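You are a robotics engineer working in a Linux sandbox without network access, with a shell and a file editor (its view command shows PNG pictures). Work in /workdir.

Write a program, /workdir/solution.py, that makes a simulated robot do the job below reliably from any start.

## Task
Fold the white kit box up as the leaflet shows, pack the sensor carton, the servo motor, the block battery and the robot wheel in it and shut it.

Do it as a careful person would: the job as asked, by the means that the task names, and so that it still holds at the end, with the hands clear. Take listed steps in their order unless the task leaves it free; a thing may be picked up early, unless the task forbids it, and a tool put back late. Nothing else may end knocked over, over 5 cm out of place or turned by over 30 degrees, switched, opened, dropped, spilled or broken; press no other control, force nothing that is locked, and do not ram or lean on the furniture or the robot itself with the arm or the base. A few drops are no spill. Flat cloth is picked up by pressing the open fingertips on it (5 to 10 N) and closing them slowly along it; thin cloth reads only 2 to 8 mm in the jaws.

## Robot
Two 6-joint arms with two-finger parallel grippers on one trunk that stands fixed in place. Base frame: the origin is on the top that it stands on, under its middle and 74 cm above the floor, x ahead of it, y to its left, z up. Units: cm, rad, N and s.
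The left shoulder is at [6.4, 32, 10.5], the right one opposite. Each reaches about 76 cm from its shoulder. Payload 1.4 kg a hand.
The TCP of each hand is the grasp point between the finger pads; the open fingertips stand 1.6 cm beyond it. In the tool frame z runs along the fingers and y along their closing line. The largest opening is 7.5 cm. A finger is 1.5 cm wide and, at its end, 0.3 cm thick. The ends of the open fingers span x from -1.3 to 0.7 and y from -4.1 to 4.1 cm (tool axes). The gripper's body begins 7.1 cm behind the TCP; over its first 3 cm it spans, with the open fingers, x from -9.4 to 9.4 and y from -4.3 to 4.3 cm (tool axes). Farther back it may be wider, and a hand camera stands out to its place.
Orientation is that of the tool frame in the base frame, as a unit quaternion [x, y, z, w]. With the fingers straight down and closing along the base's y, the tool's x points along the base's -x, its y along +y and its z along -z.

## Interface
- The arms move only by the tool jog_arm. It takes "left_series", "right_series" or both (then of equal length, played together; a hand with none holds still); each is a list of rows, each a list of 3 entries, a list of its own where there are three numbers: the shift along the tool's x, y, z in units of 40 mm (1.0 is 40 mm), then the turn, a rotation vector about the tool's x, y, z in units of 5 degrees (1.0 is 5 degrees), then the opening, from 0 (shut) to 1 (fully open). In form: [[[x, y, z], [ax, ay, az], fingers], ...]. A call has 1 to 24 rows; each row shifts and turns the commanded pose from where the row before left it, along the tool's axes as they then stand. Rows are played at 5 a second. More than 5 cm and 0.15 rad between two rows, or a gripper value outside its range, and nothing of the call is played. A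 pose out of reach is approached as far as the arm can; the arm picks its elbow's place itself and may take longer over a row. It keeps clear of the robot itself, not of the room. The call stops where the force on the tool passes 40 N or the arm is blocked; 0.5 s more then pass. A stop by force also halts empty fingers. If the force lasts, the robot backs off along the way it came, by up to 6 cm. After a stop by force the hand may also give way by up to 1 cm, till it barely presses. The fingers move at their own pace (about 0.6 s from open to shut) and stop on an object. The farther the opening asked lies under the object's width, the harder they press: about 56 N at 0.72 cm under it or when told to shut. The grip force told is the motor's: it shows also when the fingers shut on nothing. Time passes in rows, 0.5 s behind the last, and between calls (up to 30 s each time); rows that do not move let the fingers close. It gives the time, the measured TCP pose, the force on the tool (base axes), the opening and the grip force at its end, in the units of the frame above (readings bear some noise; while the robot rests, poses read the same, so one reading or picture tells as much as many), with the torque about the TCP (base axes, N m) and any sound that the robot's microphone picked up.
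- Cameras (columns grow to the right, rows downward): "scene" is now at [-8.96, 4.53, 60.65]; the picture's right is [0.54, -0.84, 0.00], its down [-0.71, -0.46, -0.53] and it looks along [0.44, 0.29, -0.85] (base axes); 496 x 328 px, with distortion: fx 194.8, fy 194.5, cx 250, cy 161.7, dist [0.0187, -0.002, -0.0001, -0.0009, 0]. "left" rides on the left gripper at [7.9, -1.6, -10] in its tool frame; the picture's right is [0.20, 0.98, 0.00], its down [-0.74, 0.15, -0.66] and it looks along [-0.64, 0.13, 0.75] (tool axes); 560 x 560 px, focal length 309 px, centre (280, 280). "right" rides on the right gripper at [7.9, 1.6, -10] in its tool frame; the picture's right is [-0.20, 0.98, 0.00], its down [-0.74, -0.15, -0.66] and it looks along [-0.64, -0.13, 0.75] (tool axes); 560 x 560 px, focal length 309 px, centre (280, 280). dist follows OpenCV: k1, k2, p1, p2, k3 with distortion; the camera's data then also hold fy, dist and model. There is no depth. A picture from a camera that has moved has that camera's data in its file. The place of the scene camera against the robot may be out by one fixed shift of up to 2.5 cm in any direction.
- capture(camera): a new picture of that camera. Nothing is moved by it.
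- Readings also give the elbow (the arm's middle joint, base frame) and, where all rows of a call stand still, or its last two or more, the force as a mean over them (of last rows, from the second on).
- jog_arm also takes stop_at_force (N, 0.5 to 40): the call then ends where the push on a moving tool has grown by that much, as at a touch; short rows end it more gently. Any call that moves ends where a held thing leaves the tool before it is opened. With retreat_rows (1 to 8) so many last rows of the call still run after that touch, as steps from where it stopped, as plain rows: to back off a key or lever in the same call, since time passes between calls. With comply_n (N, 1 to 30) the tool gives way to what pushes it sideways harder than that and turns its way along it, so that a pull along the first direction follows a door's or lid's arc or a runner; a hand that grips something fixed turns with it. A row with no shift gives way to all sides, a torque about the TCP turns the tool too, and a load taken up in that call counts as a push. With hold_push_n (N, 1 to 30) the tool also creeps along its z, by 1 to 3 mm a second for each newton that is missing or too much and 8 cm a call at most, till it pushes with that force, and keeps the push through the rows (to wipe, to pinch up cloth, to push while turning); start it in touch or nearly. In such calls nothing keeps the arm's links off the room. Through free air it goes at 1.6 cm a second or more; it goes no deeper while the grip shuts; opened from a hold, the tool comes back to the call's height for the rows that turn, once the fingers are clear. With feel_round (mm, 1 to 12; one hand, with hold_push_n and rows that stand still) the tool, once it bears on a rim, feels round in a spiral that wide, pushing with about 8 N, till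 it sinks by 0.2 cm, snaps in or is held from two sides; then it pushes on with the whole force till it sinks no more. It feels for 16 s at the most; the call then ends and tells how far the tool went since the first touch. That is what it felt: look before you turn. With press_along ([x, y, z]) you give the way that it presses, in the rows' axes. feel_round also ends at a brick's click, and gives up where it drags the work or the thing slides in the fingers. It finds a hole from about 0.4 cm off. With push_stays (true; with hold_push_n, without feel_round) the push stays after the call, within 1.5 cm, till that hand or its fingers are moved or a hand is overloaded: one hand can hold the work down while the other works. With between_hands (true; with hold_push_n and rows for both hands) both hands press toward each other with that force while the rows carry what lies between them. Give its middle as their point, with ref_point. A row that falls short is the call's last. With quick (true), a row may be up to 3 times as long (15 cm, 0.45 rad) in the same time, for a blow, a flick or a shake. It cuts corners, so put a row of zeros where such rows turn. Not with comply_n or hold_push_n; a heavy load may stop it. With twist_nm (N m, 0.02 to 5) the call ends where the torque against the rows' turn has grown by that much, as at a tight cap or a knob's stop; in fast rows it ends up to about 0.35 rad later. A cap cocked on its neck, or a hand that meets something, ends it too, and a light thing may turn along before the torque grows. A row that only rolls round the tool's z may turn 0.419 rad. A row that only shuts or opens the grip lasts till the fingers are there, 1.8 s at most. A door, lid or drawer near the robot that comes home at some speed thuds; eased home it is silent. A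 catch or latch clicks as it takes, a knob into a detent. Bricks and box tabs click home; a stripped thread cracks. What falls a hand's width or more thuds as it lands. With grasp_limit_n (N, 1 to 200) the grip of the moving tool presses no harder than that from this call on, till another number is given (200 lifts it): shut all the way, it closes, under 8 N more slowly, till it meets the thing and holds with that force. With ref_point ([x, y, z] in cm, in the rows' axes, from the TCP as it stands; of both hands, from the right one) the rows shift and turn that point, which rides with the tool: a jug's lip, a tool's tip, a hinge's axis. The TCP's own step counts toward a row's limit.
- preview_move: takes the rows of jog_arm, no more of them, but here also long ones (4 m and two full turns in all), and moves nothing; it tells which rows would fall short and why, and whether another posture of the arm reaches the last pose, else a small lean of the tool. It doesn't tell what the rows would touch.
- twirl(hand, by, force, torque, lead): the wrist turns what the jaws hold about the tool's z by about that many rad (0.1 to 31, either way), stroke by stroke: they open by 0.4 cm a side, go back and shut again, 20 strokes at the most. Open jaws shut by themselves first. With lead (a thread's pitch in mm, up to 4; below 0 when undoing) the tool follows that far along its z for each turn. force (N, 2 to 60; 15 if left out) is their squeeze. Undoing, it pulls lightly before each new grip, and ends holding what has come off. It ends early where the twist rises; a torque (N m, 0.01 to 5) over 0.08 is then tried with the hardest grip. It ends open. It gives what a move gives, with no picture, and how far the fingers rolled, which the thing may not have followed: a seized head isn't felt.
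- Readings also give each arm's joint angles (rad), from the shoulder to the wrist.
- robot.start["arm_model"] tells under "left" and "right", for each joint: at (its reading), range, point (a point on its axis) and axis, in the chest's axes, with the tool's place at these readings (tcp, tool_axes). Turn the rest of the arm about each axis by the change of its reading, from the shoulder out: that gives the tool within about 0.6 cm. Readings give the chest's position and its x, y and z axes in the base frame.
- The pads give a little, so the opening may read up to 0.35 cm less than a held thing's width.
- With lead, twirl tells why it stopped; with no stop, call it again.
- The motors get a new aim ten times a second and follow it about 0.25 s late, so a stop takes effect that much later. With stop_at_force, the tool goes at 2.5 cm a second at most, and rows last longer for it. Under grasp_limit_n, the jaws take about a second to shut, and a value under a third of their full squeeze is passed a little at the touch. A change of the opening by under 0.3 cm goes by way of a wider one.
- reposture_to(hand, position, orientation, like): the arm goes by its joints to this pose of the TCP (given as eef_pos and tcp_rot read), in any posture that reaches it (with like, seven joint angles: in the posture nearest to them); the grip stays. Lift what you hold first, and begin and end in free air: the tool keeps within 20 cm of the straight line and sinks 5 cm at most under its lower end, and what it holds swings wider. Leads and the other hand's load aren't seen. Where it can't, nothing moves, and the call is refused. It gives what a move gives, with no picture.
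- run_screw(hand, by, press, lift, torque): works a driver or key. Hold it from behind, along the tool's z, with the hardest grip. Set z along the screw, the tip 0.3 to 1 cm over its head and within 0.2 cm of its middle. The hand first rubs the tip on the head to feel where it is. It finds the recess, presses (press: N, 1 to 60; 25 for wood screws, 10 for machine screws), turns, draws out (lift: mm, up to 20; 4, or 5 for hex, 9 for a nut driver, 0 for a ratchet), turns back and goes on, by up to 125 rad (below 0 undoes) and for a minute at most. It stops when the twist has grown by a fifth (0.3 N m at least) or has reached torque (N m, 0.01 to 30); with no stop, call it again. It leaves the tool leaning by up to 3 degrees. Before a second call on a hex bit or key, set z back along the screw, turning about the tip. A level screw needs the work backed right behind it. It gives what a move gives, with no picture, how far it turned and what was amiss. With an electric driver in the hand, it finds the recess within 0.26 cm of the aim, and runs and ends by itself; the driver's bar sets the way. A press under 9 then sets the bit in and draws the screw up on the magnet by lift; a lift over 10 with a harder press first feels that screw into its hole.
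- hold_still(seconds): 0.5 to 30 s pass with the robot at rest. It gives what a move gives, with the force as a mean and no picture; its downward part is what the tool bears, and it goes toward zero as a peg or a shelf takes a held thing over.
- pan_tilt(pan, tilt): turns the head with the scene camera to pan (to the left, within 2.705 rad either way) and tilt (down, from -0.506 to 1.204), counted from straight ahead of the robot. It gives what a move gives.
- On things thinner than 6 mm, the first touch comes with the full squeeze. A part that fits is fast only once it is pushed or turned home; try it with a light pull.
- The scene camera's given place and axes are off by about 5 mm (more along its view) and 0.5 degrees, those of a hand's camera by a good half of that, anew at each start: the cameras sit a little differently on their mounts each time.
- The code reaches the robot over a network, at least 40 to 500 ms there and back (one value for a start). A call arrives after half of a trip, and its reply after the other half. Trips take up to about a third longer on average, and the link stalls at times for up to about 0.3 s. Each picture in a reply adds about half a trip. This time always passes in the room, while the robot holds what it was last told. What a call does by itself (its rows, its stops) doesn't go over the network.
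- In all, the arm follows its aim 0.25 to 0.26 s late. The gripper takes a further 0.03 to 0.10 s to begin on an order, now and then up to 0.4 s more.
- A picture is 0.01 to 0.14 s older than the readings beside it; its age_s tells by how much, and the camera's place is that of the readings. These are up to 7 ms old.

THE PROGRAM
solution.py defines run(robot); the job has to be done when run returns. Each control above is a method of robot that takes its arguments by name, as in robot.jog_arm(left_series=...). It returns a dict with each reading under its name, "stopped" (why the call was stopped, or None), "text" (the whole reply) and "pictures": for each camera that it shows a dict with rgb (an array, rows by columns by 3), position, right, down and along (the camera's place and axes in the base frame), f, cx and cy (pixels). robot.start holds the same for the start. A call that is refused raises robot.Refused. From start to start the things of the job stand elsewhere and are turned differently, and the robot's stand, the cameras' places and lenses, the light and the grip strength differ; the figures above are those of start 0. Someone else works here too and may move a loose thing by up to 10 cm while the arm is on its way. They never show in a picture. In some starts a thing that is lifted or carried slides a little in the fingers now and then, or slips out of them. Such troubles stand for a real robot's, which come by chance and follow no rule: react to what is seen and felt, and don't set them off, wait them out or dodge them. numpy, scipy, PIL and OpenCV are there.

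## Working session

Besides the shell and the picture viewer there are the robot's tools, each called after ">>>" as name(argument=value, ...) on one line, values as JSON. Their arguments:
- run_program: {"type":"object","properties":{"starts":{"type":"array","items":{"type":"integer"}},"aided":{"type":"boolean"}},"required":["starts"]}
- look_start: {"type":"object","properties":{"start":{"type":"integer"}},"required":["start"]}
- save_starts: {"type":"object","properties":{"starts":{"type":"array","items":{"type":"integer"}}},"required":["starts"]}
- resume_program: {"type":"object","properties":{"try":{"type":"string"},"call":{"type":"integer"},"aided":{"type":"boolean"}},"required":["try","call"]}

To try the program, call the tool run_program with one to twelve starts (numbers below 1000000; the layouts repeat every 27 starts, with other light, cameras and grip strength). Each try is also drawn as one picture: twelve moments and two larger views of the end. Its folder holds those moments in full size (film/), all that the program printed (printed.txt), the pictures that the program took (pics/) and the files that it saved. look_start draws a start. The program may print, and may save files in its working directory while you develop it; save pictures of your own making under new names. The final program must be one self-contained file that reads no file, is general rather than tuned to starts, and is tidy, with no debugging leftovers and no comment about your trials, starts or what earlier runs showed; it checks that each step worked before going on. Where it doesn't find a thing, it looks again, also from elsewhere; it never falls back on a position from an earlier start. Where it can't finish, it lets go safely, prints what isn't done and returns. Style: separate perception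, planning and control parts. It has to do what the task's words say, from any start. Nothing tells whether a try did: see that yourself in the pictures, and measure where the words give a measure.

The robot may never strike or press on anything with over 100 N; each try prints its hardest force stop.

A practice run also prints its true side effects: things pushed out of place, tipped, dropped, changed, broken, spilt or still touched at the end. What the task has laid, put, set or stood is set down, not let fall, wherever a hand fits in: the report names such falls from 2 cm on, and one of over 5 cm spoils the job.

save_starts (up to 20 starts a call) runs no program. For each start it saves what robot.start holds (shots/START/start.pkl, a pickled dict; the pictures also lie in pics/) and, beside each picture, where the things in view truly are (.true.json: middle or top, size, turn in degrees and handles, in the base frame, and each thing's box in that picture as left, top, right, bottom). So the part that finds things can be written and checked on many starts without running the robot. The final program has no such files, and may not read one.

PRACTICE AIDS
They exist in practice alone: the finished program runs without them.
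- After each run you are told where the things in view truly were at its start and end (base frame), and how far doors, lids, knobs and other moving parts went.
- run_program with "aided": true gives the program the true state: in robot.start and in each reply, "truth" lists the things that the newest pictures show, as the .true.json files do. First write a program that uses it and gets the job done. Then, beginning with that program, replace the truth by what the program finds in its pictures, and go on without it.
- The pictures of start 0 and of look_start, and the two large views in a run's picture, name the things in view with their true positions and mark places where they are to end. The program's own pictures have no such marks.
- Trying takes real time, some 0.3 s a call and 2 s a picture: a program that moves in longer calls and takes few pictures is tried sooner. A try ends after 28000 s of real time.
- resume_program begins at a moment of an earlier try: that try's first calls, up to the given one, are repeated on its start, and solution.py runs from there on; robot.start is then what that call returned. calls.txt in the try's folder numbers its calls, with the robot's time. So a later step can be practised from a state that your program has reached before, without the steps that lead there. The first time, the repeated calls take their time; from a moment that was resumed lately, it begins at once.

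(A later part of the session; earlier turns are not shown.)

```bash
cd /workdir && cat src/c_shapes.py
```

```text
# ------------------------------------------------------------------------------------------------------
# The hands' paths for each fold, in the box frame. A path is a list of legs, each a list of stops: the
# first leg leads from a hover to just short of the card, the last one away from it.
# ------------------------------------------------------------------------------------------------------

CREASE = 0.1  # N cm that a crease resists with for each degree of bending


def level(degrees):
    return np.array([np.cos(np.radians(degrees)), np.sin(np.radians(degrees)), 0])


def hanging(blades, lean=(0, 0, 0)):
    """Tool axes with the fingers down and their blades toward `blades`; the wrist then leans by `lean` degrees."""
    return from_rotvec(np.radians(skew(Z) @ lean)) @ frame(-Z, skew(Z) @ blades)


def leans(along, across, out):
    """Leans of the wrist along the direction `out` and across it."""
    return [a * out + b * np.cross(Z, out) for a in along for b in across]


def flank(axes, direction, opening, finger):
    """The line along a finger, or along both shut fingers, that leads in this direction.

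    Gives its end at the tip, in the tool frame, and its slope toward the tip, in the box frame.
    """
    points = []
    for z, back, thick in FINGER_SECTIONS[:2]:
        half = np.array([(FINGER_FRONT - back) / 2, thick / (1 + abs(finger)), 0])
        rim = half * (direction @ axes)
        middle = np.array([FINGER_FRONT - half[0], finger * (opening + thick) / 2, z])
        points.append(middle + half * rim / np.hypot(np.linalg.norm(rim), 0.1 * half[0]))
    slope = points[0] - points[1]
    return points[0], axes @ slope / slope[2]


def push_on(name, angles, rim, inward, bite, axes, force=0.0, gap=0.0, opening=0.0, finger=0):
    """A finger on the outside of a panel, `bite` past the place `rim` on its edge (as the blank lies flat)."""
    R, t = placement(name, angles)
    outside = -R[:, 2]
    point, slope = flank(axes, -outside, opening, finger)
    off_face = max(slope @ outside, 0)
    away = unit(outside - slope * off_face / (slope @ slope))
    depth = slope if off_face > 0 else R @ inward + R @ np.cross(inward, Z) * (slope @ R @ np.cross(inward, Z))
    place = R @ [*rim, 0] + t + bite * depth + gap * away
    place[2] = max(place[2], 0.1)
    return Stop(place, axes, opening, point, -force * away)


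def tip_on(name, angles, spot, axes, force=0.0, gap=0.0, opening=0.0, finger=0):
    """A fingertip on the outside of a panel, at this spot (as the blank lies flat)."""
    R, t = placement(name, angles)
    return Stop(R @ [*spot, -gap] + t, axes, opening, flank(axes, R[:, 2], opening, finger)[0], force * R[:, 2])


def pinch_on(name, angles, spot, axes, opening=0.0):
    """The fingertips on both faces of a panel, at this spot (as the blank lies flat)."""
    R, t = placement(name, angles)
    return Stop(R @ [*spot, CARD / 2] + t, axes, opening)


def from_above(stop, height):
    return stop.but(place=stop.place * [1, 1, 0] + max(height, stop.place[2] + 1.5) * Z, force=np.zeros(3))


HOLD_SPOTS = {'bottom': ((-4, 0, 4), (-5, 0, 5)), 'front wall': ((9,), (-4, 0, 4)), 'back wall': ((-9,), (-4, 0, 4)),
              'lid': ((-13.5, -17.5, -21), (-4.5, 0, 4.5))}


@functools.cache
def hold_options(name):
    """Where a hand can press the box down by this panel: places, tool axes, points of the tool, and costs.

    A flat panel is pressed with the fingertips, the top of a standing wall with the sloping backs of the fingers.
    """
    if name in WALLS:
        out, point = name[1] * Y, np.array([-1.2, 0, 0.95])
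        spots = [(u, name[1] * HALF_WIDTH, WALL + CARD / 2) for u in (1.5, 3, 4.2)]
        axes = [turn(Y, np.radians(sway)) @ hanging(turn(Z, np.radians(yaw)) @ out, lean * turn(Z, np.radians(yaw)) @ out)
                for lean in (32, 43) for sway in (-20, 0, 20) for yaw in (-40, -20, 0, 20, 40)]
        costs = [1.5 * abs(a[2, 1]) + 0.8 * abs(a[0, 2]) + abs(a[2, 2] + 0.73) for a in axes]
    else:
        spots, point = list(itertools.product(*HOLD_SPOTS[name], [CARD])), fingertip(0, 0)
        tilts = [0 * X] + [size * level(way) for size in (15, 30, 42) for way in range(0, 360, 30)]
        axes = [hanging(level(yaw), lean) for lean in tilts for yaw in range(0, 360, 45)]
        costs = [0.8 * (1 + a[2, 2]) for a in axes]
    return np.repeat(spots, len(axes), 0), np.tile(axes, (len(spots), 1, 1)), np.tile(point, (len(spots) * len(axes), 1)), np.tile(costs, len(spots))


def way_into(hold):
    """The stops from a hover to a hold."""
    light = hold.but(force=np.zeros(3))
    if hold.place[2] > 1:
        return [light.shifted(1.5 * Z + 4 * np.sign(hold.place[1]) * Y), light.shifted(Z), light, hold]
    return [from_above(light, 6), light.shifted(0.7 * Z), light, hold]


class Task:
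    """One piece of folding: the options for the working hand, each with a cost, and the path of each."""

    hold_on, hold_force, options, backed, least_worth, touching = (), 14, (), (), -0.6, BLADE_BALLS

    def __init__(self, angles):
        self.angles = self.still = dict(angles)
        self.states, self.near, self.facing = [self.angles], np.zeros(3), np.zeros(3)

    def legs(self, *option):
        raise NotImplementedError

    def paths(self):
        return [(cost, option, [stop for leg in self.legs(*option) for stop in leg[:-1:3] + leg[-1:]]) for cost, option in self.options]


# Panels with a free edge: a place on the crease, the way out from it, and how far the edge lies.
LEAVES = {'inner wall': ((11.7, 0), X, 4.7), 'flap': ((-23.63, 0), -X, 3.85)}
LEAVES.update({('side', s): ((0, 8.15 * s), s * Y, 4.69) for s in (1, -1)})
LEAVES.update({('wing', s): ((-18.9, 7.72 * s), s * Y, 3.82) for s in (1, -1)})


class EdgeLift(Task):
    """One finger pins the card short of a crease while the other lifts the edge beyond it by friction.

    The squeeze that lifts is bounded by the friction of the pinning finger, which therefore presses hard.
    """

    PRESS, SPAN = 32, 6.9
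    touching, least_worth = 0, 0

    def __init__(self, angles, name):
        super().__init__(angles)
        crease, self.out, self.length = LEAVES[name]
        self.hinges = ('wall top', name) if name == 'inner wall' else (name,)
        self.start, self.end = sum(angles[hinge] for hinge in self.hinges), 32 + 11 * len(self.hinges)
        self.inset = self.SPAN - self.length
        self.anchor = self.near = np.array([*crease, CARD]) - self.inset * self.out
        self.backed, self.still = [self.anchor + self.SPAN * self.out], {**angles, **{hinge: 0 for hinge in self.hinges}}
        free = 3.5 if name in WALLS or name == 'flap' else 1.6
        self.options = [(abs(sway) / 12 + abs(along) / 30, (finger, sway, along))
                        for finger in (1, -1) for sway in (0, -5, 5, -10, 10) for along in (0, -free, free)]

    def edge(self, angle):
        a = np.radians(angle)
        return np.array([self.inset + self.length * np.cos(a), self.length * np.sin(a)]) + CARD / 2 * np.array([np.sin(a), -1 - np.cos(a)])

    def legs(self, finger, sway, along):
        def stop(tilt, opening, press=0.0, share=0.0, shut=False):
            axes = turn(self.out, np.radians(sway)) @ frame(self.out * np.sin(tilt) - Z * np.cos(tilt), self.out * finger)
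            between_tips = finger * opening * share * Y
            return Stop(self.anchor + along * np.cross(Z, self.out) + axes @ between_tips, axes, spans[-1] - 1.2 if shut else min(opening, FULL_OPENING),
                        fingertip(-finger, opening) + between_tips, -press * Z - 3 * shut * self.out)

        flat = np.arctan2(-CARD, self.edge(self.start)[0])
        bite = self.edge(self.start) @ [-np.sin(flat), np.cos(flat)]
        edges = [self.edge(angle) for angle in np.arange(self.start, self.end + 1, 3)]
        tilts = [np.arctan2(e[1], e[0]) - np.arcsin(bite / np.linalg.norm(e)) for e in edges]
        spans = [e @ [np.cos(tilt), np.sin(tilt)] for e, tilt in zip(edges, tilts)]
        ready, seated, free = stop(flat, FULL_OPENING), flat - 0.012, stop(tilts[-1], FULL_OPENING)
        return [[ready.shifted(6 * Z), ready.shifted(0.6 * Z)],
                through([ready.shifted(0.6 * Z), ready, stop(seated, FULL_OPENING, self.PRESS, 0.15)]),
                [stop(seated, spans[0], self.PRESS, 0.15, True)],
                [stop(tilt, span, self.PRESS, 0, True) for tilt, span in zip(tilts[1:], spans[1:])],
                [stop(tilts[-1], spans[-1] + more, press) for more, press in ((0.3, 25), (0.7, 18), (1.1, 10), (1.1, 4))] +
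                [free.shifted(0.3 * Z), free.shifted(4 * Z)]]


class Overbend(Task):
    """Takes a panel that is off the table far past upright, so that it springs back to about upright."""

    def __init__(self, angles, name, end, hold_on):
        super().__init__(angles)
        self.name, self.end, self.hold_on = name, end, hold_on
        crease, self.out, self.length = LEAVES[name]
        self.near, self.rim = np.array([*crease, 0]), crease + self.length * self.out[:2]
        self.states = [{**angles, name: angle} for angle in np.linspace(angles[name], end, 5)]
        self.options = [(abs(out - 25) / 40 + abs(across) / 80 + (blades % 180 > 0) / 10, (blades, out, across))
                        for blades in range(0, 181, 45) for out in (5, 15, 28) for across in (-30, -15, 0, 15, 30)]

    def legs(self, blades, out, across):
        beside = np.cross(self.out, Z)
        axes = hanging(turn(Z, np.radians(blades)) @ beside, out * self.out + across * beside)

        def at(angle, **how):
            return push_on(self.name, {**self.angles, self.name: angle}, self.rim, -self.out, 1.2, axes, **how)

        start, lever = self.angles[self.name], self.length - 1.2
        arc = [at(a, force=2 + CREASE * a / lever) for a in np.linspace(start, self.end, int((self.end - start) / 9) + 2)]
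        back = [at(a, force=2 * CREASE * (a - 85) / lever) for a in np.linspace(self.end, 85, 6)[1:]]
        ready, clear = at(start, gap=0.9), at(70, gap=0.8)
        return [[from_above(ready, 7), ready], arc, back + [clear, from_above(clear, 7)]]


class EarFold(Task):
    """A fingertip sweeps an ear round. It pushes low and leans off the card, so that the side hardly tilts."""

    def __init__(self, angles, name, end=170):
        super().__init__(angles)
        self.name, self.end, self.mirror = name, end, np.array([1 if name[0] == 'front ear' else -1, name[1], 0])
        self.states = [{**angles, name: angle} for angle in np.linspace(angles[name], end, 6)]
        self.hold_on, self.near = ('bottom', 'back wall' if self.mirror[0] > 0 else 'front wall'), 3 * self.mirror
        self.facing = self.mirror * X
        self.options = [(np.linalg.norm(lean) / 50 + abs(blades) / 200, (blades, lean))
                        for blades in (0, 15, -15) for lean in leans((-10, 5, 20), (-15, 0, 15), X)]

    def legs(self, blades, lean):
        def at(angle, **how):
            angles, toward, leaning = {**self.angles, self.name: angle}, level(blades) * self.mirror, lean * self.mirror
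            outside = -placement(self.name, angles)[0][:, 2]
            overhang = np.degrees(np.arctan(flank(hanging(toward, leaning), -outside, 0, 0)[1] @ outside))
            leaning = leaning + max(0, overhang + np.interp(angle, (50, 90, 140), (6, -6, 2))) * unit(outside * [1, 1, 0])
            return tip_on(self.name, angles, (10.8, 8.85) * self.mirror[:2], hanging(toward, leaning), **how)

        start, rest = self.angles[self.name], max(self.end / 2, self.angles[self.name])
        arc = [at(a, force=CREASE * a / 6) for a in np.linspace(start, self.end, int((self.end - start) / 9) + 2)]
        ready, clear = at(start, gap=1.0), at(rest - 10, gap=0.6)
        return [[from_above(ready, 7), ready], arc, [at(a) for a in np.linspace(self.end - 10, rest, 7)] + [clear, from_above(clear, 7)]]


class FrontRoll(Task):
    """Rolls front wall, wall top and inner wall up over the ears; the second finger comes to back the front wall."""

    hold_on = ('bottom',)
    ROLL = np.array([(0, 0), (30, 15), (60, 32), (82, 46), (90, 55), (90, 88)])
    options = [(abs(v) / 8 + abs(across) / 60 + abs(out - 25) / 30, (blades, v, out, across))
               for blades in (1, -1) for v in (-2, 0, 2) for out in (15, 25) for across in (-30, -15, 0, 15, 30)]

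    def __init__(self, angles):
        super().__init__(angles)
        self.start = sum(angles[name] for name in ('front wall', 'wall top', 'inner wall'))
        self.states, self.near = [self.rolled(total) for total in np.linspace(self.start, 266, 8)], np.array([-4, 0, 0])

    def rolled(self, total):
        wall, rest = (np.interp(total, self.ROLL @ [1, 2], column) for column in self.ROLL.T)
        return {**self.angles, 'front wall': wall, 'wall top': rest, 'inner wall': rest}

    def legs(self, blades, v, out, across):
        def at(total, angles, **how):
            lean = np.interp(total, (205, 266), (out, 1))
            axes = hanging(blades * Y, lean * X + across * Y)
            finger = -int(np.sign(axes[0, 1]))
            inner = push_on('inner wall', angles, (16.4, v), -X, 1.3, axes, finger=finger).place[0]
            backing = (np.interp(total, (185, 215, 245, 266), (9.3, 8.6, 7.5, 7.0)) - inner) / np.cos(np.radians(lean))
            opening = np.interp(total, (95, 140, 185), (0, 6.5, 0)) + np.interp(total, (140, 185), (0, backing))
            return push_on('inner wall', angles, (16.4, v), -X, 1.3, axes, opening=JAW_STEP * round(opening / JAW_STEP), finger=finger, **how)

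        ready = at(self.start, self.angles, gap=0.9)
        totals = np.r_[np.arange(self.start, 190, 7), np.linspace(192, 266, 10)]
        arc = [at(total, self.rolled(total), force=np.interp(total, (0, 180, 230), (1.5, 2.5, 0))) for total in totals]
        shut = Stop([HALF_LENGTH - 0.36, arc[-1].place[1], arc[-1].place[2]], arc[-1].axes, 0.0)
        free = shut.but(opening=3.0)
        return [[from_above(ready, 7), ready], arc, [shut, shut], [free, free, from_above(free, 7)]]


class LidLift(Task):
    """Takes a standing wing between the fingers and lifts the lid by it, so far that it stays off the table.

    Where the hand turns less than the lid does, the wing pivots between the pads.
    """

    hold_on, hold_force = ('bottom',), 22
    options = [((first - last) / 70, (s, first, last)) for s in (1, -1) for first in (-40, -25, -10, 5) for last in {first, -40, -55} if last <= first]

    def __init__(self, angles):
        super().__init__(angles)
        self.near = np.array([-3, 0, 0])
        self.states = [{**angles, 'back wall': wall, 'lid': lid} for wall, lid in np.linspace((angles['back wall'], angles['lid']), (48, 7), 11)]

    def legs(self, s, first, last):
        stops, bend = [], {('wing', s): np.clip(self.angles['wing', s], 90, 105)}
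        for angles, lean in zip(self.states, np.radians(np.linspace(first, last, len(self.states)))):
            wing = placement(('wing', s), {**angles, **bend})[0]
            axes = frame(wing @ [-np.sin(lean), -s * np.cos(lean), 0], -s * wing[:, 2])
            lift = placement('lid', angles)[0][:, 2] * min(len(stops), 2.5)
            stops.append(pinch_on(('wing', s), {**angles, **bend}, (-18.5, 9.2 * s), axes).but(force=lift))
        ready, rest = stops[0].but(opening=3.0), stops[4].but(force=np.zeros(3))
        free = rest.but(opening=3.0)
        return [[from_above(ready, 7), ready], stops[:1] * 2, stops, stops[-2:4:-1] + [rest, free, free, free.backed(5)]]


class LidSwing(Task):
    """A finger behind the lid brings the back wall upright and swings the lid on, till both have turned by `end`.

    It pushes upward as much as it can: a level push would bend the lid's crease before that of the back wall.
    """

    HELD_TILL = 138
    hold_on, hold_force = WALLS, 20
    options = [(abs(v) / 10 + abs(across) / 60 + abs(out - 42) / 50 + (blades % 180 > 0) / 5, (blades, v, out, across))
               for blades in range(0, 181, 45) for v in (-4, 0, 4) for out in (30, 42) for across in (-35, -18, 0, 18, 35)]

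    def __init__(self, angles, end=106):
        super().__init__(angles)
        self.start, self.end, self.near = angles['back wall'] + angles['lid'], end, np.array([-2, 0, 0])
        self.states = [self.swung(total) for total in np.linspace(self.start, min(end, self.HELD_TILL), 8)]

    def swung(self, total):
        wall = min(total - self.angles['lid'] - min((total - self.start) / 2, 8), 90)
        return {**self.angles, 'back wall': wall, 'lid': total - wall}

    def at(self, total, option, **how):
        blades, v, out, across = option
        axes = hanging(turn(Z, np.radians(blades)) @ Y, -np.interp(total, (70, 130), (out, 20)) * X + across * Y)
        return push_on('lid', self.swung(total), (-23.63, v), X, np.interp(total, (20, 85, 110, 180), (2.2, 5, 5, 2.5)), axes, **how)

    def arc(self, start, end, option, **how):
        return [self.at(total, option, **how) for total in np.linspace(start, end, int(abs(end - start) / 4) + 2)]

    def approach(self, option):
        ready = self.at(self.start, option, gap=1.3)
        return [from_above(ready.backed(4), 7), ready.backed(4), ready]

    def legs(self, *option):
        clear = self.at(45, option, gap=1.5)
        return [self.approach(option), self.arc(self.start, self.end, option, force=2),
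                self.arc(self.end, 45, option)[1::2] + [clear, clear.backed(5)]]


class LidShut(LidSwing):
    def __init__(self, angles):
        super().__init__(angles, 180)

    def legs(self, *option):
        shut = self.at(180, option, force=8)
        return [self.approach(option), self.arc(self.start, self.HELD_TILL, option, force=2),
                self.arc(self.HELD_TILL, 178, option, force=2)[1:], [self.at(180, option, force=5), shut, shut],
                [self.at(180, option), from_above(shut, 9)]]


class Slide(Task):
    """Takes a wall between the fingers and slides the box through these poses, given in its own present frame."""

    def __init__(self, angles, poses):
        super().__init__(angles)
        self.poses, self.still = poses, {}
        walls = [name for name in (('side', 1), ('side', -1), 'front wall') if angles[name] > 60]
        self.options = [(abs(lean) / 40 + 0.2 * (name != 'front wall'), (name, blades, lean))
                        for name in walls for blades in (1, -1) for lean in (-30, -15, 0, 15, 30)]

    def legs(self, name, blades, lean):
        along, middle = (Y, (HALF_LENGTH - 0.35) * X) if name == 'front wall' else (X, name[1] * (HALF_WIDTH + 0.1) * Y)
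        grip = Stop(middle + 2.4 * Z - blades * along, hanging(blades * along, lean * along), 0.0)
        way = [grip.seen_from(np.array([u, v, 0.2]), turn(Z, yaw)) for u, v, yaw in self.poses]
        ready, down = grip.but(opening=4.0), way[-1].shifted(-0.2 * Z)
        free = down.but(opening=3.5)
        return [[from_above(ready, 7), ready], [grip, grip], through([grip] + way, 1.5, 0.08) + [down], [free, free, from_above(free, 7)]]
```

```bash
cd /workdir && cat src/d_control.py src/e_job.py dev/harness.py exp/c2.py exp/t.py
```

```text
# ======================================================================================================
# Control
# ======================================================================================================

class Blocked(Exception):
    pass


class Arms:
    """Drives both arms to true poses, making up for the give and the friction of their joints."""

    def __init__(self, robot, estimate):
        self.robot, self.estimate, self.reading, self.sounds = robot, estimate, robot.start, []
        self.aim = {hand: self.joints(hand) for hand in HANDS}
        self.goal = dict(self.aim)
        self.lead = {hand: np.zeros(6) for hand in HANDS}
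        self.opening = {hand: min(self.width(hand), FULL_OPENING) for hand in HANDS}
        self.grip_limit = {hand: 200 for hand in HANDS}

    def read_pose(self, hand):
        return np.array(self.reading[hand + '_eef_pos']), Rotation.from_quat(self.reading[hand + '_tcp_rot']).as_matrix()

    def joints(self, hand):
        return inverse(hand, *self.read_pose(hand))[0]

    def width(self, hand):
        return float(self.reading[hand + '_gripper_width'])

    def pose(self, hand):
        return self.estimate.true_pose(hand, self.joints(hand))

    def push(self, hand, at):
        """The force that the hand exerts at a place, give or take the joints' friction."""
        J = jacobian(hand, self.joints(hand), at)[:3] / 100
        weights = 1 / (JOINT_LAG * JOINT_STIFFNESS)
        torques = (self.aim[hand] - self.joints(hand)) * JOINT_STIFFNESS
        return np.linalg.lstsq(J.T * weights[:, None], torques * weights, rcond=None)[0]

    def aims_for(self, hand, stops):
        aims = []
        for stop in stops:
            q = self.estimate.joints_for(hand, stop.tcp, stop.axes)
            self.lead[hand] = np.clip(self.lead[hand] + 3 * (q - self.goal[hand]), -JOINT_LAG, JOINT_LAG)
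            self.goal[hand] = q
            load = jacobian(hand, q, stop.place)[:3].T @ stop.force / 100
            aims.append((q + self.lead[hand] + load / JOINT_STIFFNESS, stop.opening))
        return aims

    def follow(self, paths, grip_limit=None):
        """Plays a path of stops, five a second, for one hand or for both together."""
        self.play({hand: self.aims_for(hand, stops) for hand, stops in paths.items()}, grip_limit)

    def travel(self, hand, waypoints, opening):
        """Goes through free air by way of these joint angles."""
        self.lead[hand] = np.clip(3 * (waypoints[-1] - ([self.goal[hand]] + waypoints)[-2]), -JOINT_LAG, JOINT_LAG)
        self.goal[hand] = waypoints[-1]
        self.play({hand: [(q, opening) for q in waypoints[:-1] + [waypoints[-1] + self.lead[hand]]]})

    def settle(self, hand, tolerance=0.12):
        """Works off what the joints' friction has left between the hand and its last stop."""
        for _ in range(3):
            error = self.goal[hand] - self.joints(hand)
            each = jacobian(hand, self.goal[hand], forward(hand, self.goal[hand])[0])[:3] * error
            if np.linalg.norm(each.sum(1)) < tolerance:
                return
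            pulling = self.aim[hand] - self.joints(hand)
            lead = np.where(pulling * error > 0, np.clip(pulling, -1.5 * JOINT_LAG, 1.5 * JOINT_LAG), 0)
            lead = np.sign(error) * np.maximum(abs(lead), JOINT_LAG)
            self.lead[hand] = np.where(np.linalg.norm(each, axis=0) > tolerance / 3, lead, self.aim[hand] - self.goal[hand])
            self.play({hand: [(self.goal[hand] + self.lead[hand], self.opening[hand])]})

    def rows_for(self, hand, aims):
        poses = [forward(hand, q) for q in [self.aim[hand]] + [q for q, _ in aims]]
        return [[((b - a) @ R / 4).tolist(), (to_rotvec(R.T @ S) / np.radians(5)).tolist(), float(np.clip(opening / FULL_OPENING, 0, 1))]
                for (a, R), (b, S), (_, opening) in zip(poses, poses[1:], aims)]

    def play(self, aims, grip_limit=None):
        count = max(map(len, aims.values()))
        last, fine = dict(self.aim), {hand: [] for hand in aims}
        for i in range(count):
            step = {hand: path[min(i, len(path) - 1)] for hand, path in aims.items()}
            n = max(rows_needed(hand, last[hand], q) for hand, (q, _) in step.items())
            for hand, (q, opening) in step.items():
                fine[hand] += [(last[hand] + (q - last[hand]) * (k + 1) / n, opening) for k in range(n)]
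                last[hand] = q
        for i in range(0, max(map(len, fine.values())), 24):
            part = {hand: path[i:i + 24] for hand, path in fine.items()}
            options = {hand + '_series': self.rows_for(hand, path) for hand, path in part.items()}
            if grip_limit is not None:
                options['grasp_limit_n'] = grip_limit
            self.reading = self.robot.jog_arm(**options)
            self.sounds += [str(value) for key, value in self.reading.items() if 'sound' in key]
            trouble = None
            for hand, path in part.items():
                self.aim[hand], self.opening[hand] = path[-1]
                short = [key for key in self.reading if key.startswith(hand) and 'out of reach' in key]
                if self.reading['stopped'] or short:
                    self.aim[hand] = self.goal[hand] = self.joints(hand)
                    trouble = self.reading['stopped'] or short[0]
            if trouble:
                raise Blocked(trouble)

    def wait(self, seconds):
        self.reading = self.robot.hold_still(seconds=seconds)


def rows_needed(hand, a, b):
    for n in itertools.count(1):
        p, R = forward(hand, np.linspace(a, b, n + 1))
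        cosines = (np.einsum('nij,nij->n', R[1:], R[:-1]) - 1) / 2
        if np.linalg.norm(np.diff(p, axis=0), axis=1).max() < 4.5 and cosines.min() > np.cos(0.145):
            return n


# ======================================================================================================
# The job
# ======================================================================================================

class Failed(Exception):
    pass


CAMERA_PLACE = {hand: np.array([7.9, -1.6 * s, -10]) for hand, s in SIDE.items()}
CAMERA_AXES = {hand: Rotation.from_matrix(np.array([[0.2 * s, 0.98, 0], [-0.74, 0.15 * s, -0.66], [-0.64, 0.13 * s, 0.75]]).T).as_matrix()
               for hand, s in SIDE.items()}
PARKED = np.array([-0.1, -0.1, 1.6, 1.2, 1.57, 0])


class Job:
    def __init__(self, robot):
        self.robot, self.estimate = robot, Estimate()
        self.arms, self.room = Arms(robot, self.estimate), Room(self.estimate)
        self.planner = Planner(self.estimate, self.room)
        self.holding = {}

    @property
    def angles(self):
        return self.estimate.angles

    def note(self, tag, hand=None):
        pass

    # --- looking ---

    def balls(self, hand):
        return arm_balls(hand, self.arms.joints(hand), self.arms.width(hand))

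    def look(self, hand):
        view, q = View(self.robot.capture(camera=hand)['pictures'][hand]), self.arms.joints(hand)
        self.estimate.correct(view, hand, q)
        hide_own_hand(view, *self.arms.pose(hand), self.arms.width(hand))
        view.hide_balls(*self.balls(OTHER[hand]))
        self.view = view
        return self.estimate.fit_box(view, hand, q)

    # --- moving ---

    def on_box(self, stops):
        return [stop.seen_from(self.estimate.origin, self.estimate.heading) for stop in stops]

    def here(self, hand):
        p, R = self.estimate.true_pose(hand, self.arms.goal[hand])
        heading = self.estimate.heading
        return Stop((p - self.estimate.origin) @ heading, heading.T @ R, self.arms.opening[hand], np.zeros(3))

    def follow(self, hand, stops, grip_limit=None):
        self.arms.follow({hand: self.on_box(stops)}, grip_limit)

    def glide(self, hand, stops, step=1.5):
        self.follow(hand, through([self.here(hand)] + stops, step))

    def go_to(self, hand, q, opening):
        self.let_go(hand)
        for _ in range(2):
            way = self.room.route(hand, self.arms.goal[hand], q, max(opening, self.arms.width(hand)), self.balls(OTHER[hand]))
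            if way is not None:
                return self.arms.travel(hand, way, opening)
            if OTHER[hand] in self.holding or q is PARKED:
                break
            self.park(OTHER[hand])
        raise Blocked(f'no free way for the {hand} arm')

    def fly(self, hand, stop):
        stop, = self.on_box([stop])
        self.go_to(hand, self.estimate.joints_for(hand, stop.tcp, stop.axes), stop.opening)

    def park(self, hand):
        if np.abs(PARKED - self.arms.goal[hand]).max() > 0.01:
            self.go_to(hand, PARKED, self.arms.opening[hand])

    def hold(self, hand, stop):
        now = self.holding.get(hand)
        if now is None or not np.allclose(now.tcp, stop.tcp) or not np.allclose(now.axes, stop.axes):
            self.let_go(OTHER[hand])
            self.park(OTHER[hand])
            self.fly(hand, way_into(stop)[0])
            self.follow(hand, through([self.here(hand)] + way_into(stop)[1:], 1.5))
        elif not np.allclose(now.force, stop.force):
            self.follow(hand, between(now, stop))
        self.holding[hand] = stop

    def let_go(self, hand):
        stop = self.holding.pop(hand, None)
        if stop is not None:
            self.follow(hand, through(way_into(stop)[::-1], 2))

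    def begin(self, task):
        """Picks a hand and an option for a task, sets the other hand, and brings the first one to the card."""
        worth, choice = self.planner.choose(task)
        if choice is None:
            raise Failed('the hands do not reach it')
        hand, option, hold = choice
        self.choice = worth, hand, option
        if hold is None:
            self.let_go(hand)
            self.park(OTHER[hand])
        else:
            self.hold(OTHER[hand], hold)
        approach, *legs = task.legs(*option)
        self.fly(hand, approach[0])
        self.look(hand)
        self.glide(hand, approach)
        self.arms.settle(hand)
        self.note('ready', hand)
        return hand, legs

    def end(self, hand, leave, expected):
        self.follow(hand, leave, 200)
        self.estimate.box_may_have_moved(0.3, 0.01)
        for name, (angle, spread) in expected.items():
            self.estimate.expect(name, angle, spread)
        self.look(hand)
        self.note('left', hand)

    def slide(self, way):
        """Slides the box along a way, or along as much of it as one grip allows."""
        for count in np.unique(np.linspace(len(way), 1, 7).astype(int))[::-1]:
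            task = Slide(self.angles, way[:count])
            if self.planner.choose(task)[0] > -0.3:
                break
        hand, (grip, carry, leave) = self.begin(task)
        self.follow(hand, grip, 40)
        self.note('gripped', hand)
        self.follow(hand, carry)
        self.follow(hand, leave, 200)
        self.estimate.x[36:] += self.estimate.heading @ task.poses[-1]
        self.estimate.box_may_have_moved(0.6, 0.04)
        self.look(hand)
        self.note('slid', hand)

    def make_room(self, tasks):
        """Slides the box to where the first of these tasks, and as many as can be of the next ones, can be done."""
        if self.planner.worth_at(self.estimate.x[36:], tasks[:1]):
            return
        moves, best = Moves(self.estimate, self.room), (0, None)
        for tried, node in enumerate(itertools.islice(moves.promising(tasks), 60)):
            worths = self.planner.worth_at(moves.poses[node], tasks)
            merit = len(worths) + min(worths, default=0) / 2
            best = max(best, (merit, node), key=lambda pair: pair[0])
            if best[0] > len(tasks) + 0.25 - tried / 15 and best[1] is not None:
                break
        goal = best[1]
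        self.note('goal %s %.1f %d' % (goal and moves.poses[goal] * [1, 1, 57.3], best[0], tried))
        if goal is None:
            raise Failed('there is no place on the table where the hands reach it')
        for _ in range(6):
            self.slide(moves.way_to(goal))
            moves = Moves(self.estimate, self.room)
            if moves.apart(moves.now, moves.poses[goal]) < 1.5:
                return

    # --- folding ---

    def lift_edge(self, name):
        task = EdgeLift(self.angles, name)
        hand, (down, touch, lift, leave) = self.begin(task)
        self.follow(hand, down)
        self.follow(hand, touch, 20)
        self.note('touch', hand)
        self.follow(hand, lift)
        self.note('lifted', hand)
        self.end(hand, leave, {hinge: (13 / len(task.hinges), 8) for hinge in task.hinges})

    def overbend(self, name, end, hold_on, seconds):
        hand, (arc, leave) = self.begin(Overbend(self.angles, name, end, hold_on))
        self.follow(hand, arc)
        self.note('bent', hand)
        if seconds:
            self.arms.wait(seconds)
            self.note('held', hand)
        self.end(hand, leave, {name: (0.58 * end, 12)})

    def fold_ear(self, name, end=170):
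        hand, (arc, leave) = self.begin(EarFold(self.angles, name, end))
        self.follow(hand, arc)
        self.note('bent', hand)
        self.end(hand, leave, {name: (0.52 * end, 12), ('side', name[1]): (self.angles['side', name[1]], 6)})

    def roll_front(self):
        hand, (arc, shut, leave) = self.begin(FrontRoll(self.angles))
        self.follow(hand, arc)
        self.note('bent', hand)
        self.follow(hand, shut, 25)
        self.note('shut', hand)
        self.end(hand, leave, {name: (90, 3) for name in ('front wall', 'wall top', 'inner wall')})

    def lift_lid(self):
        hand, (grip, lift, leave) = self.begin(LidLift(self.angles))
        self.follow(hand, grip, 15)
        self.follow(hand, lift)
        self.note('bent', hand)
        self.end(hand, leave, {'back wall': (17, 8), 'lid': (1, 5)})

    def raise_back(self):
        hand, (arc, leave) = self.begin(LidSwing(self.angles))
        self.follow(hand, arc)
        self.note('bent', hand)
        self.arms.wait(5)
        self.end(hand, leave, {'back wall': (45, 10), 'lid': (3, 8)})

    def shut_lid(self):
        hand, (arc, lower, press, leave) = self.begin(LidShut(self.angles))
        self.follow(hand, arc)
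        self.note('bent', hand)
        self.let_go(OTHER[hand])
        self.park(OTHER[hand])
        self.note('alone', hand)
        self.follow(hand, lower)
        self.note('lowered', hand)
        self.follow(hand, press)
        self.note('pressed', hand)
        self.end(hand, leave, {'back wall': (90, 3), 'lid': (88, 8)})


# ---------------------------------------------------------------- development harness
import pickle, time
np.set_printoptions(precision=2, suppress=True, linewidth=170)
RESUME = None
SHORT = {'bottom': 'b', 'front wall': 'FW', 'wall top': 'WT', 'inner wall': 'IW', 'back wall': 'BW', 'lid': 'LID', 'flap': 'FL'}
TRUE = {'front wall': 'front wall', 'wall top': 'wall top', 'inner wall': 'inner wall', 'back wall': 'back wall', 'lid': 'lid', 'flap': 'lid flap'}
for s_, n_ in ((1, 'right'), (-1, 'left')):
    for k_, t_, a_ in (('side', 'side', 'S'), ('front ear', 'front ear', 'fe'), ('back ear', 'back ear', 'be'), ('wing', 'lid wing', 'W')):
        TRUE[k_, s_] = n_ + ' ' + t_; SHORT[k_, s_] = a_ + '+-'[s_ < 0]

class Rec:
    def __init__(self, robot):
        self.r = robot; self.start = robot.start; self.Refused = robot.Refused; self.log = [('start', {}, dict(robot.start))]; self.states = {}
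    def __getattr__(self, n):
        def f(**k):
            out = getattr(self.r, n)(**k); self.log.append((n, k, dict(out)))
            for key in out:
                if 'out of reach' in key or 'sound' in key: print('  !', key, out[key])
            return out
        return f

class Dev(Job):
    CHEAT = True; CONTACTS = 0; VIEW = (20, 25, (0, 0, 3), 44); SHOW = ()
    def __init__(self, robot, sim=None):
        Job.__init__(self, robot); self.sim = sim; self.E = self.estimate; self.mem = {}; self.ims = []; self.shown = {}; self.seen = {}; self.choice = None
        if RESUME:
            st = pickle.loads(bytes.fromhex(RESUME)); vars(self.E).update(st['E']); vars(self.arms).update(st['arms']); self.mem = st['mem']
            self.holding = {h: Stop(**v) for h, v in st.get('holding', {}).items()}
        if 'solids' in self.mem: pass
        elif not sim or hasattr(sim, 'truth'):
            self.mem['solids'] = {}
            for n, t in (sim.truth if sim else self.things()).items():
                if n in ('kit tray', 'kit box leaflet'):
                    a, b = t['size'][:2]; R = turn(Z, np.radians(t['yaw'])); c = np.array([*t['centre'][:2], 0])
                    self.mem['solids'][n] = [c + R @ [i * a / 2, j * b / 2 * (1 if z == 0 or n == 'kit tray' else .1), z] for i in (1, -1) for j in (1, -1) for z in (0, 2.4 if n == 'kit tray' else 26.5)]
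        self.room.solids = {n: Solid(c) for n, c in self.mem.get('solids', {}).items()}
        self.room.walls = np.array([[0, -1, 45.]]); self.room.table_edges = np.array([[-1, 0, 47.]])
        if RESUME: pass
        elif sim: self.look('left')
        else:
            b = self.things()['white kit box']; self.E.place_box([*b['centre'][:2], np.radians(b['yaw'] - 90)], .5, .02)
    def mark(self, name):
        if self.sim: return
        self.robot.states[name] = (len(self.robot.log) - 1, pickle.dumps(dict(E={k: v for k, v in vars(self.E).items() if k != 'last_fit'}, mem=self.mem,
            holding={h: vars(s) for h, s in self.holding.items()}, arms={k: v for k, v in vars(self.arms).items() if k not in ('robot', 'estimate', 'reading')})))
    def things(self): return {t['name'].replace('white kit box ', ''): t for t in self.robot.log[-1][2].get('truth', [])}
    def true_angles(self):
        if self.sim: A = self.sim.angles(); return {k: A[v] for k, v in TRUE.items()}
        T = self.things(); self.seen.update({k: T[v]['now'] for k, v in TRUE.items() if v in T}); return self.seen
    def look(self, hand):
        if self.sim:
            o, B = self.sim.true_box(); self.E.place_box([*o[:2], np.arctan2(B[1, 0], B[0, 0])], .1, .01); self.E.angles.update(self.true_angles())
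            self.E.angle_spread = {k: 0.7 for k in HINGES}; return True
        before = {k: v for k, v in vars(self.E).items() if k != 'last_fit'}; before = pickle.dumps(before)
        ok = Job.look(self, hand); f = self.E.last_fit; T = self.true_angles()
        self.robot.states.setdefault('looks', []).append((len(self.robot.log) - 1, hand, before, dict(T)))
        off = ' '.join('%s%.0f~%.0f(%.0f)' % (SHORT[k], self.angles[k], self.E.angle_spread[k], a) for k, a in T.items() if abs(a - self.angles[k]) > 2.5)
        if off or not ok: print('  look', hand[0], ok, f and (int(f['matched'].sum()), len(f['matched'])), off)
        if self.CHEAT: self.E.angles.update(T)
        return ok
    STEP = 0
    def follow(self, hand, stops, grip_limit=None):
        if not self.STEP or len(stops) < 14 or grip_limit: return Job.follow(self, hand, stops, grip_limit)
        for i in range(0, len(stops), self.STEP): Job.follow(self, hand, stops[i:i + self.STEP]); self.note('step', hand)
    def tip(self, hand, finger=0):
        p, R = self.arms.pose(hand); return (p + R @ fingertip(finger, self.arms.width(hand)) - self.E.origin) @ self.E.heading
    def note(self, tag, hand=None):
        out = '%-7s t%.0f ' % (tag, self.arms.reading['time'])
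        if tag == 'ready' and self.choice:
            out += '[%.1f %s %s] ' % (self.choice[0], self.choice[1][0], ' '.join(str(np.round(o, 1)[:2] if isinstance(o, np.ndarray) else SHORT.get(o, o)) for o in self.choice[2]))
            for h, s in self.holding.items(): out += 'hold %s lean %.0f ' % (s.place[:2], np.degrees(np.arccos(-s.axes[2, 2])))
        elif hand:
            t = self.tip(hand); out += '%s F%s w%.2f ' % (t.round(1), (self.arms.push(hand, self.E.origin + self.E.heading @ t) @ self.E.heading).round(0), self.arms.width(hand))
        if tag in ('touch', 'lifted'): out += '%s %s g%.0f ' % (self.tip(hand, 1).round(1), self.tip(hand, -1).round(1), self.arms.reading[hand + '_gripper_force'])
        A = dict(self.true_angles()); out += ' '.join('%s%.0f' % (SHORT[k] + '=', a) for k, a in A.items() if abs(a - self.shown.get(k, 0)) > 1.4)
        self.shown.update({k: a for k, a in A.items() if abs(a - self.shown.get(k, 0)) > 1.4})
        if self.sim:
            o, B = self.sim.true_box(); m = (o - self.E.origin) @ self.E.heading; a = np.degrees(to_rotvec(B @ self.E.heading.T))
            if np.abs(m).max() > .15 or np.abs(a).max() > 1: out += ' box %s %s' % (m.round(1), a.round(0))
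            if self.sim.hits: out += ' HITS %s' % self.sim.hits; self.sim.hits = {}
            if self.CONTACTS: out += ' | ' + ', '.join('%s/%s %.0f' % (a, b, f) for (a, b), f in self.sim.contacts().items() if f > self.CONTACTS and 'table' not in a + b and 'bottom' not in a + b).replace('right', 'r').replace('left', 'l').replace('finger', 'f')
            if tag in self.SHOW: self.ims.append(self.sim.render(*self.VIEW, label=tag))
        elif 'white kit box' in self.things():
            b = self.things()['white kit box']; b = (b['centre'], b['yaw'], b['tilt'])
            if b != self.shown.get('box'): out += ' box %s %s t%s' % b; self.shown['box'] = b
        print(out)
    def calibrate(self, hand, count=6):
        rng = np.random.default_rng(1); q = rng.uniform([-1.4, -.6, .9, -.3, .6, -1.9], [1.5, 1., 2.5, 1.45, 2.5, 1.9], (300000, 6)); p, R = forward(hand, q)
        eye = p + R @ CAMERA_PLACE[hand]; t = np.einsum('nij,ni->nj', R @ CAMERA_AXES[hand], self.E.origin - eye)
        ok = (p[:, 2] > 6) & (p[:, 2] < 14) & (R[:, 2, 2] < -.6) & (p[:, 0] > 8) & (p[:, 0] < 38) & (t[:, 2] > 5) & (abs(t[:, 0] / t[:, 2]) < .3) & (abs(t[:, 1] / t[:, 2] + .4) < .2) & (np.linalg.norm(t, axis=1) < 32)
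        q, eye = q[ok][:400], eye[ok][:400]; ok = self.room.clearance(hand, q, 7.5, self.balls(OTHER[hand]), []) > 2.9; q, eye = q[ok][:150], eye[ok][:150]; H = [self.E.observation(hand, a, b) for a, b in zip(q, eye)]; P = self.E.covariance; N = np.diag(self.E.PICTURE_SPREAD ** 2) * 2
        T = np.vstack([self.E.observation(hand, a, forward(hand, a)[0])[:3] for a in q]); T = T.T @ T; chosen = []
        for _ in range(count):
            after = [P - P @ h.T @ np.linalg.solve(h @ P @ h.T + N, h @ P) for h in H]; i = int(np.argmin([(T * a).sum() for a in after])); P = after[i]; chosen.append(q[i])
        greys = []
        for a in sorted(chosen, key=lambda a: a[5]):
            self.go_to(hand, a, 7.5); self.look(hand); greys.append(self.view.rgb.mean(2).astype(np.float32))
        v = View(self.robot.log[-1][2]['pictures'][hand]); e = camera_seat_error(np.percentile(greys, 70, axis=0).astype(np.float32), v, *self.arms.read_pose(hand)); print('seat', e)
        if e is not None: self.E.camera_seat[hand] = e

def run(robot):
    rec = Rec(robot)
    try: main(Dev(rec))
    finally:
        pickle.dump(rec.log, open('log.pkl', 'wb')); pickle.dump(rec.states, open('states.pkl', 'wb'))

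def why(d, task, top=3):
    out = []; P = d.planner; panels = raised_panels([task.still])
    for cost, option, stops in task.paths:
        tcp, axes, opening, force = (np.array([getattr(s, k) for s in stops]) for k in ('tcp', 'axes', 'opening', 'force'))
        for hand in HANDS:
            q, m = P.reach(hand, tcp, axes, force); c, r = arm_balls(hand, q, opening); k = BLADE_BALLS
            g = [m, d.room.fixed_clearance(c[0, :, k:], r[k:]), body_clearance(hand, c, r).min(0), d.room.box_clearance(c[0, :, task.touching:], r[task.touching:], panels)]
            out.append((round(min(x.min() for x in g), 1), hand, option, [(round(float(x.min()), 1), int(x.argmin())) for x in g], len(stops), q[0, m.argmin()]))
    for o in sorted(out, key=lambda o: -o[0])[:top]: print(*o)
SIM=dict(box=(25.6,-11.7,101),angles={'right side':70,'left side':84})
def mk(A,step):
    k,n=step
    if k=='lift': return EdgeLift(A,n),{n:15}
    if k=='over': return Overbend(A,n,145 if n in WALLS else 172,('bottom',) if n in WALLS else ('lid',)),{n:88 if n in WALLS else 100}
    if k=='ear': return EarFold(A,n),{n:90}
    if k=='roll': return FrontRoll(A),{h:90 for h in FRONT_PARTS}
    if k=='lidlift': return LidLift(A),{'back wall':17}
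    if k=='swing': return LidSwing(A),{'back wall':45}
    if k=='shut': return LidShut(A),{}
def do(d,step):
    k,n=step; print('==',k,SHORT.get(n,''))
    if k=='lift':
        for i in range(3):
            d.lift_edge(n)
            if d.angles[n]+(d.angles['wall top'] if n=='inner wall' else 0)>8: break
    if k=='over': d.overbend(n,145 if n in WALLS else 172,('bottom',) if n in WALLS else ('lid',),15)
    if k=='ear': d.fold_ear(n)
    if k=='roll': d.STEP=6; d.roll_front(); d.STEP=0
    if k=='lidlift': d.lift_lid()
    if k=='swing': d.STEP=8; d.raise_back(); d.STEP=0
    if k=='shut': d.STEP=6; d.shut_lid(); d.STEP=0
    d.mark(k+SHORT.get(n,''))
def group(d,steps):
    steps=list(steps)
    while steps:
        A=dict(d.angles); T=[]
        for s in steps[:4]: t,e=mk(A,s); T.append(t); A={**A,**e}
        d.make_room(T); do(d,steps.pop(0))
def drag(d):
    class T(Task):
        options=[(0,(y,)) for y in range(0,360,45)]
        def legs(s,y):
            a=Stop([-2,0,CARD],hanging(level(y)),7.0); p=a.but(force=-10*Z); b=p.seen_from(np.array([3,4,0.]),turn(Z,.3))
            return [[from_above(a,7),a.shifted(.7*Z)],through([a.shifted(.7*Z),a,p]),through([p,b],.7,.05),through([b,b.but(force=0*Z),from_above(b,7)])]
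    hand,(dn,mv,up)=d.begin(T(d.angles)); d.follow(hand,dn); d.note('down',hand); d.follow(hand,mv); d.note('moved',hand); d.follow(hand,up); d.note('up',hand)
    if not d.sim:
        b=d.things()['white kit box']; d.E.place_box([*b['centre'][:2],np.radians(b['yaw']-90)],.3,.02)
    d.look(hand)
GROUPS=[[('over',('side',1)),('lift','inner wall')],[('ear',('front ear',-1)),('ear',('front ear',1))],[('ear',('back ear',-1)),('ear',('back ear',1))],[('roll',None)],
 [('lift',('wing',1)),('over',('wing',1))],[('lift',('wing',-1)),('over',('wing',-1))],[('lift','flap'),('over','flap')],[('lidlift',None),('swing',None),('shut',None)]]
def main(d):
    GROUPS[0].pop(0); d.angles['side',1]=83
    for g in GROUPS: group(d,g)
```

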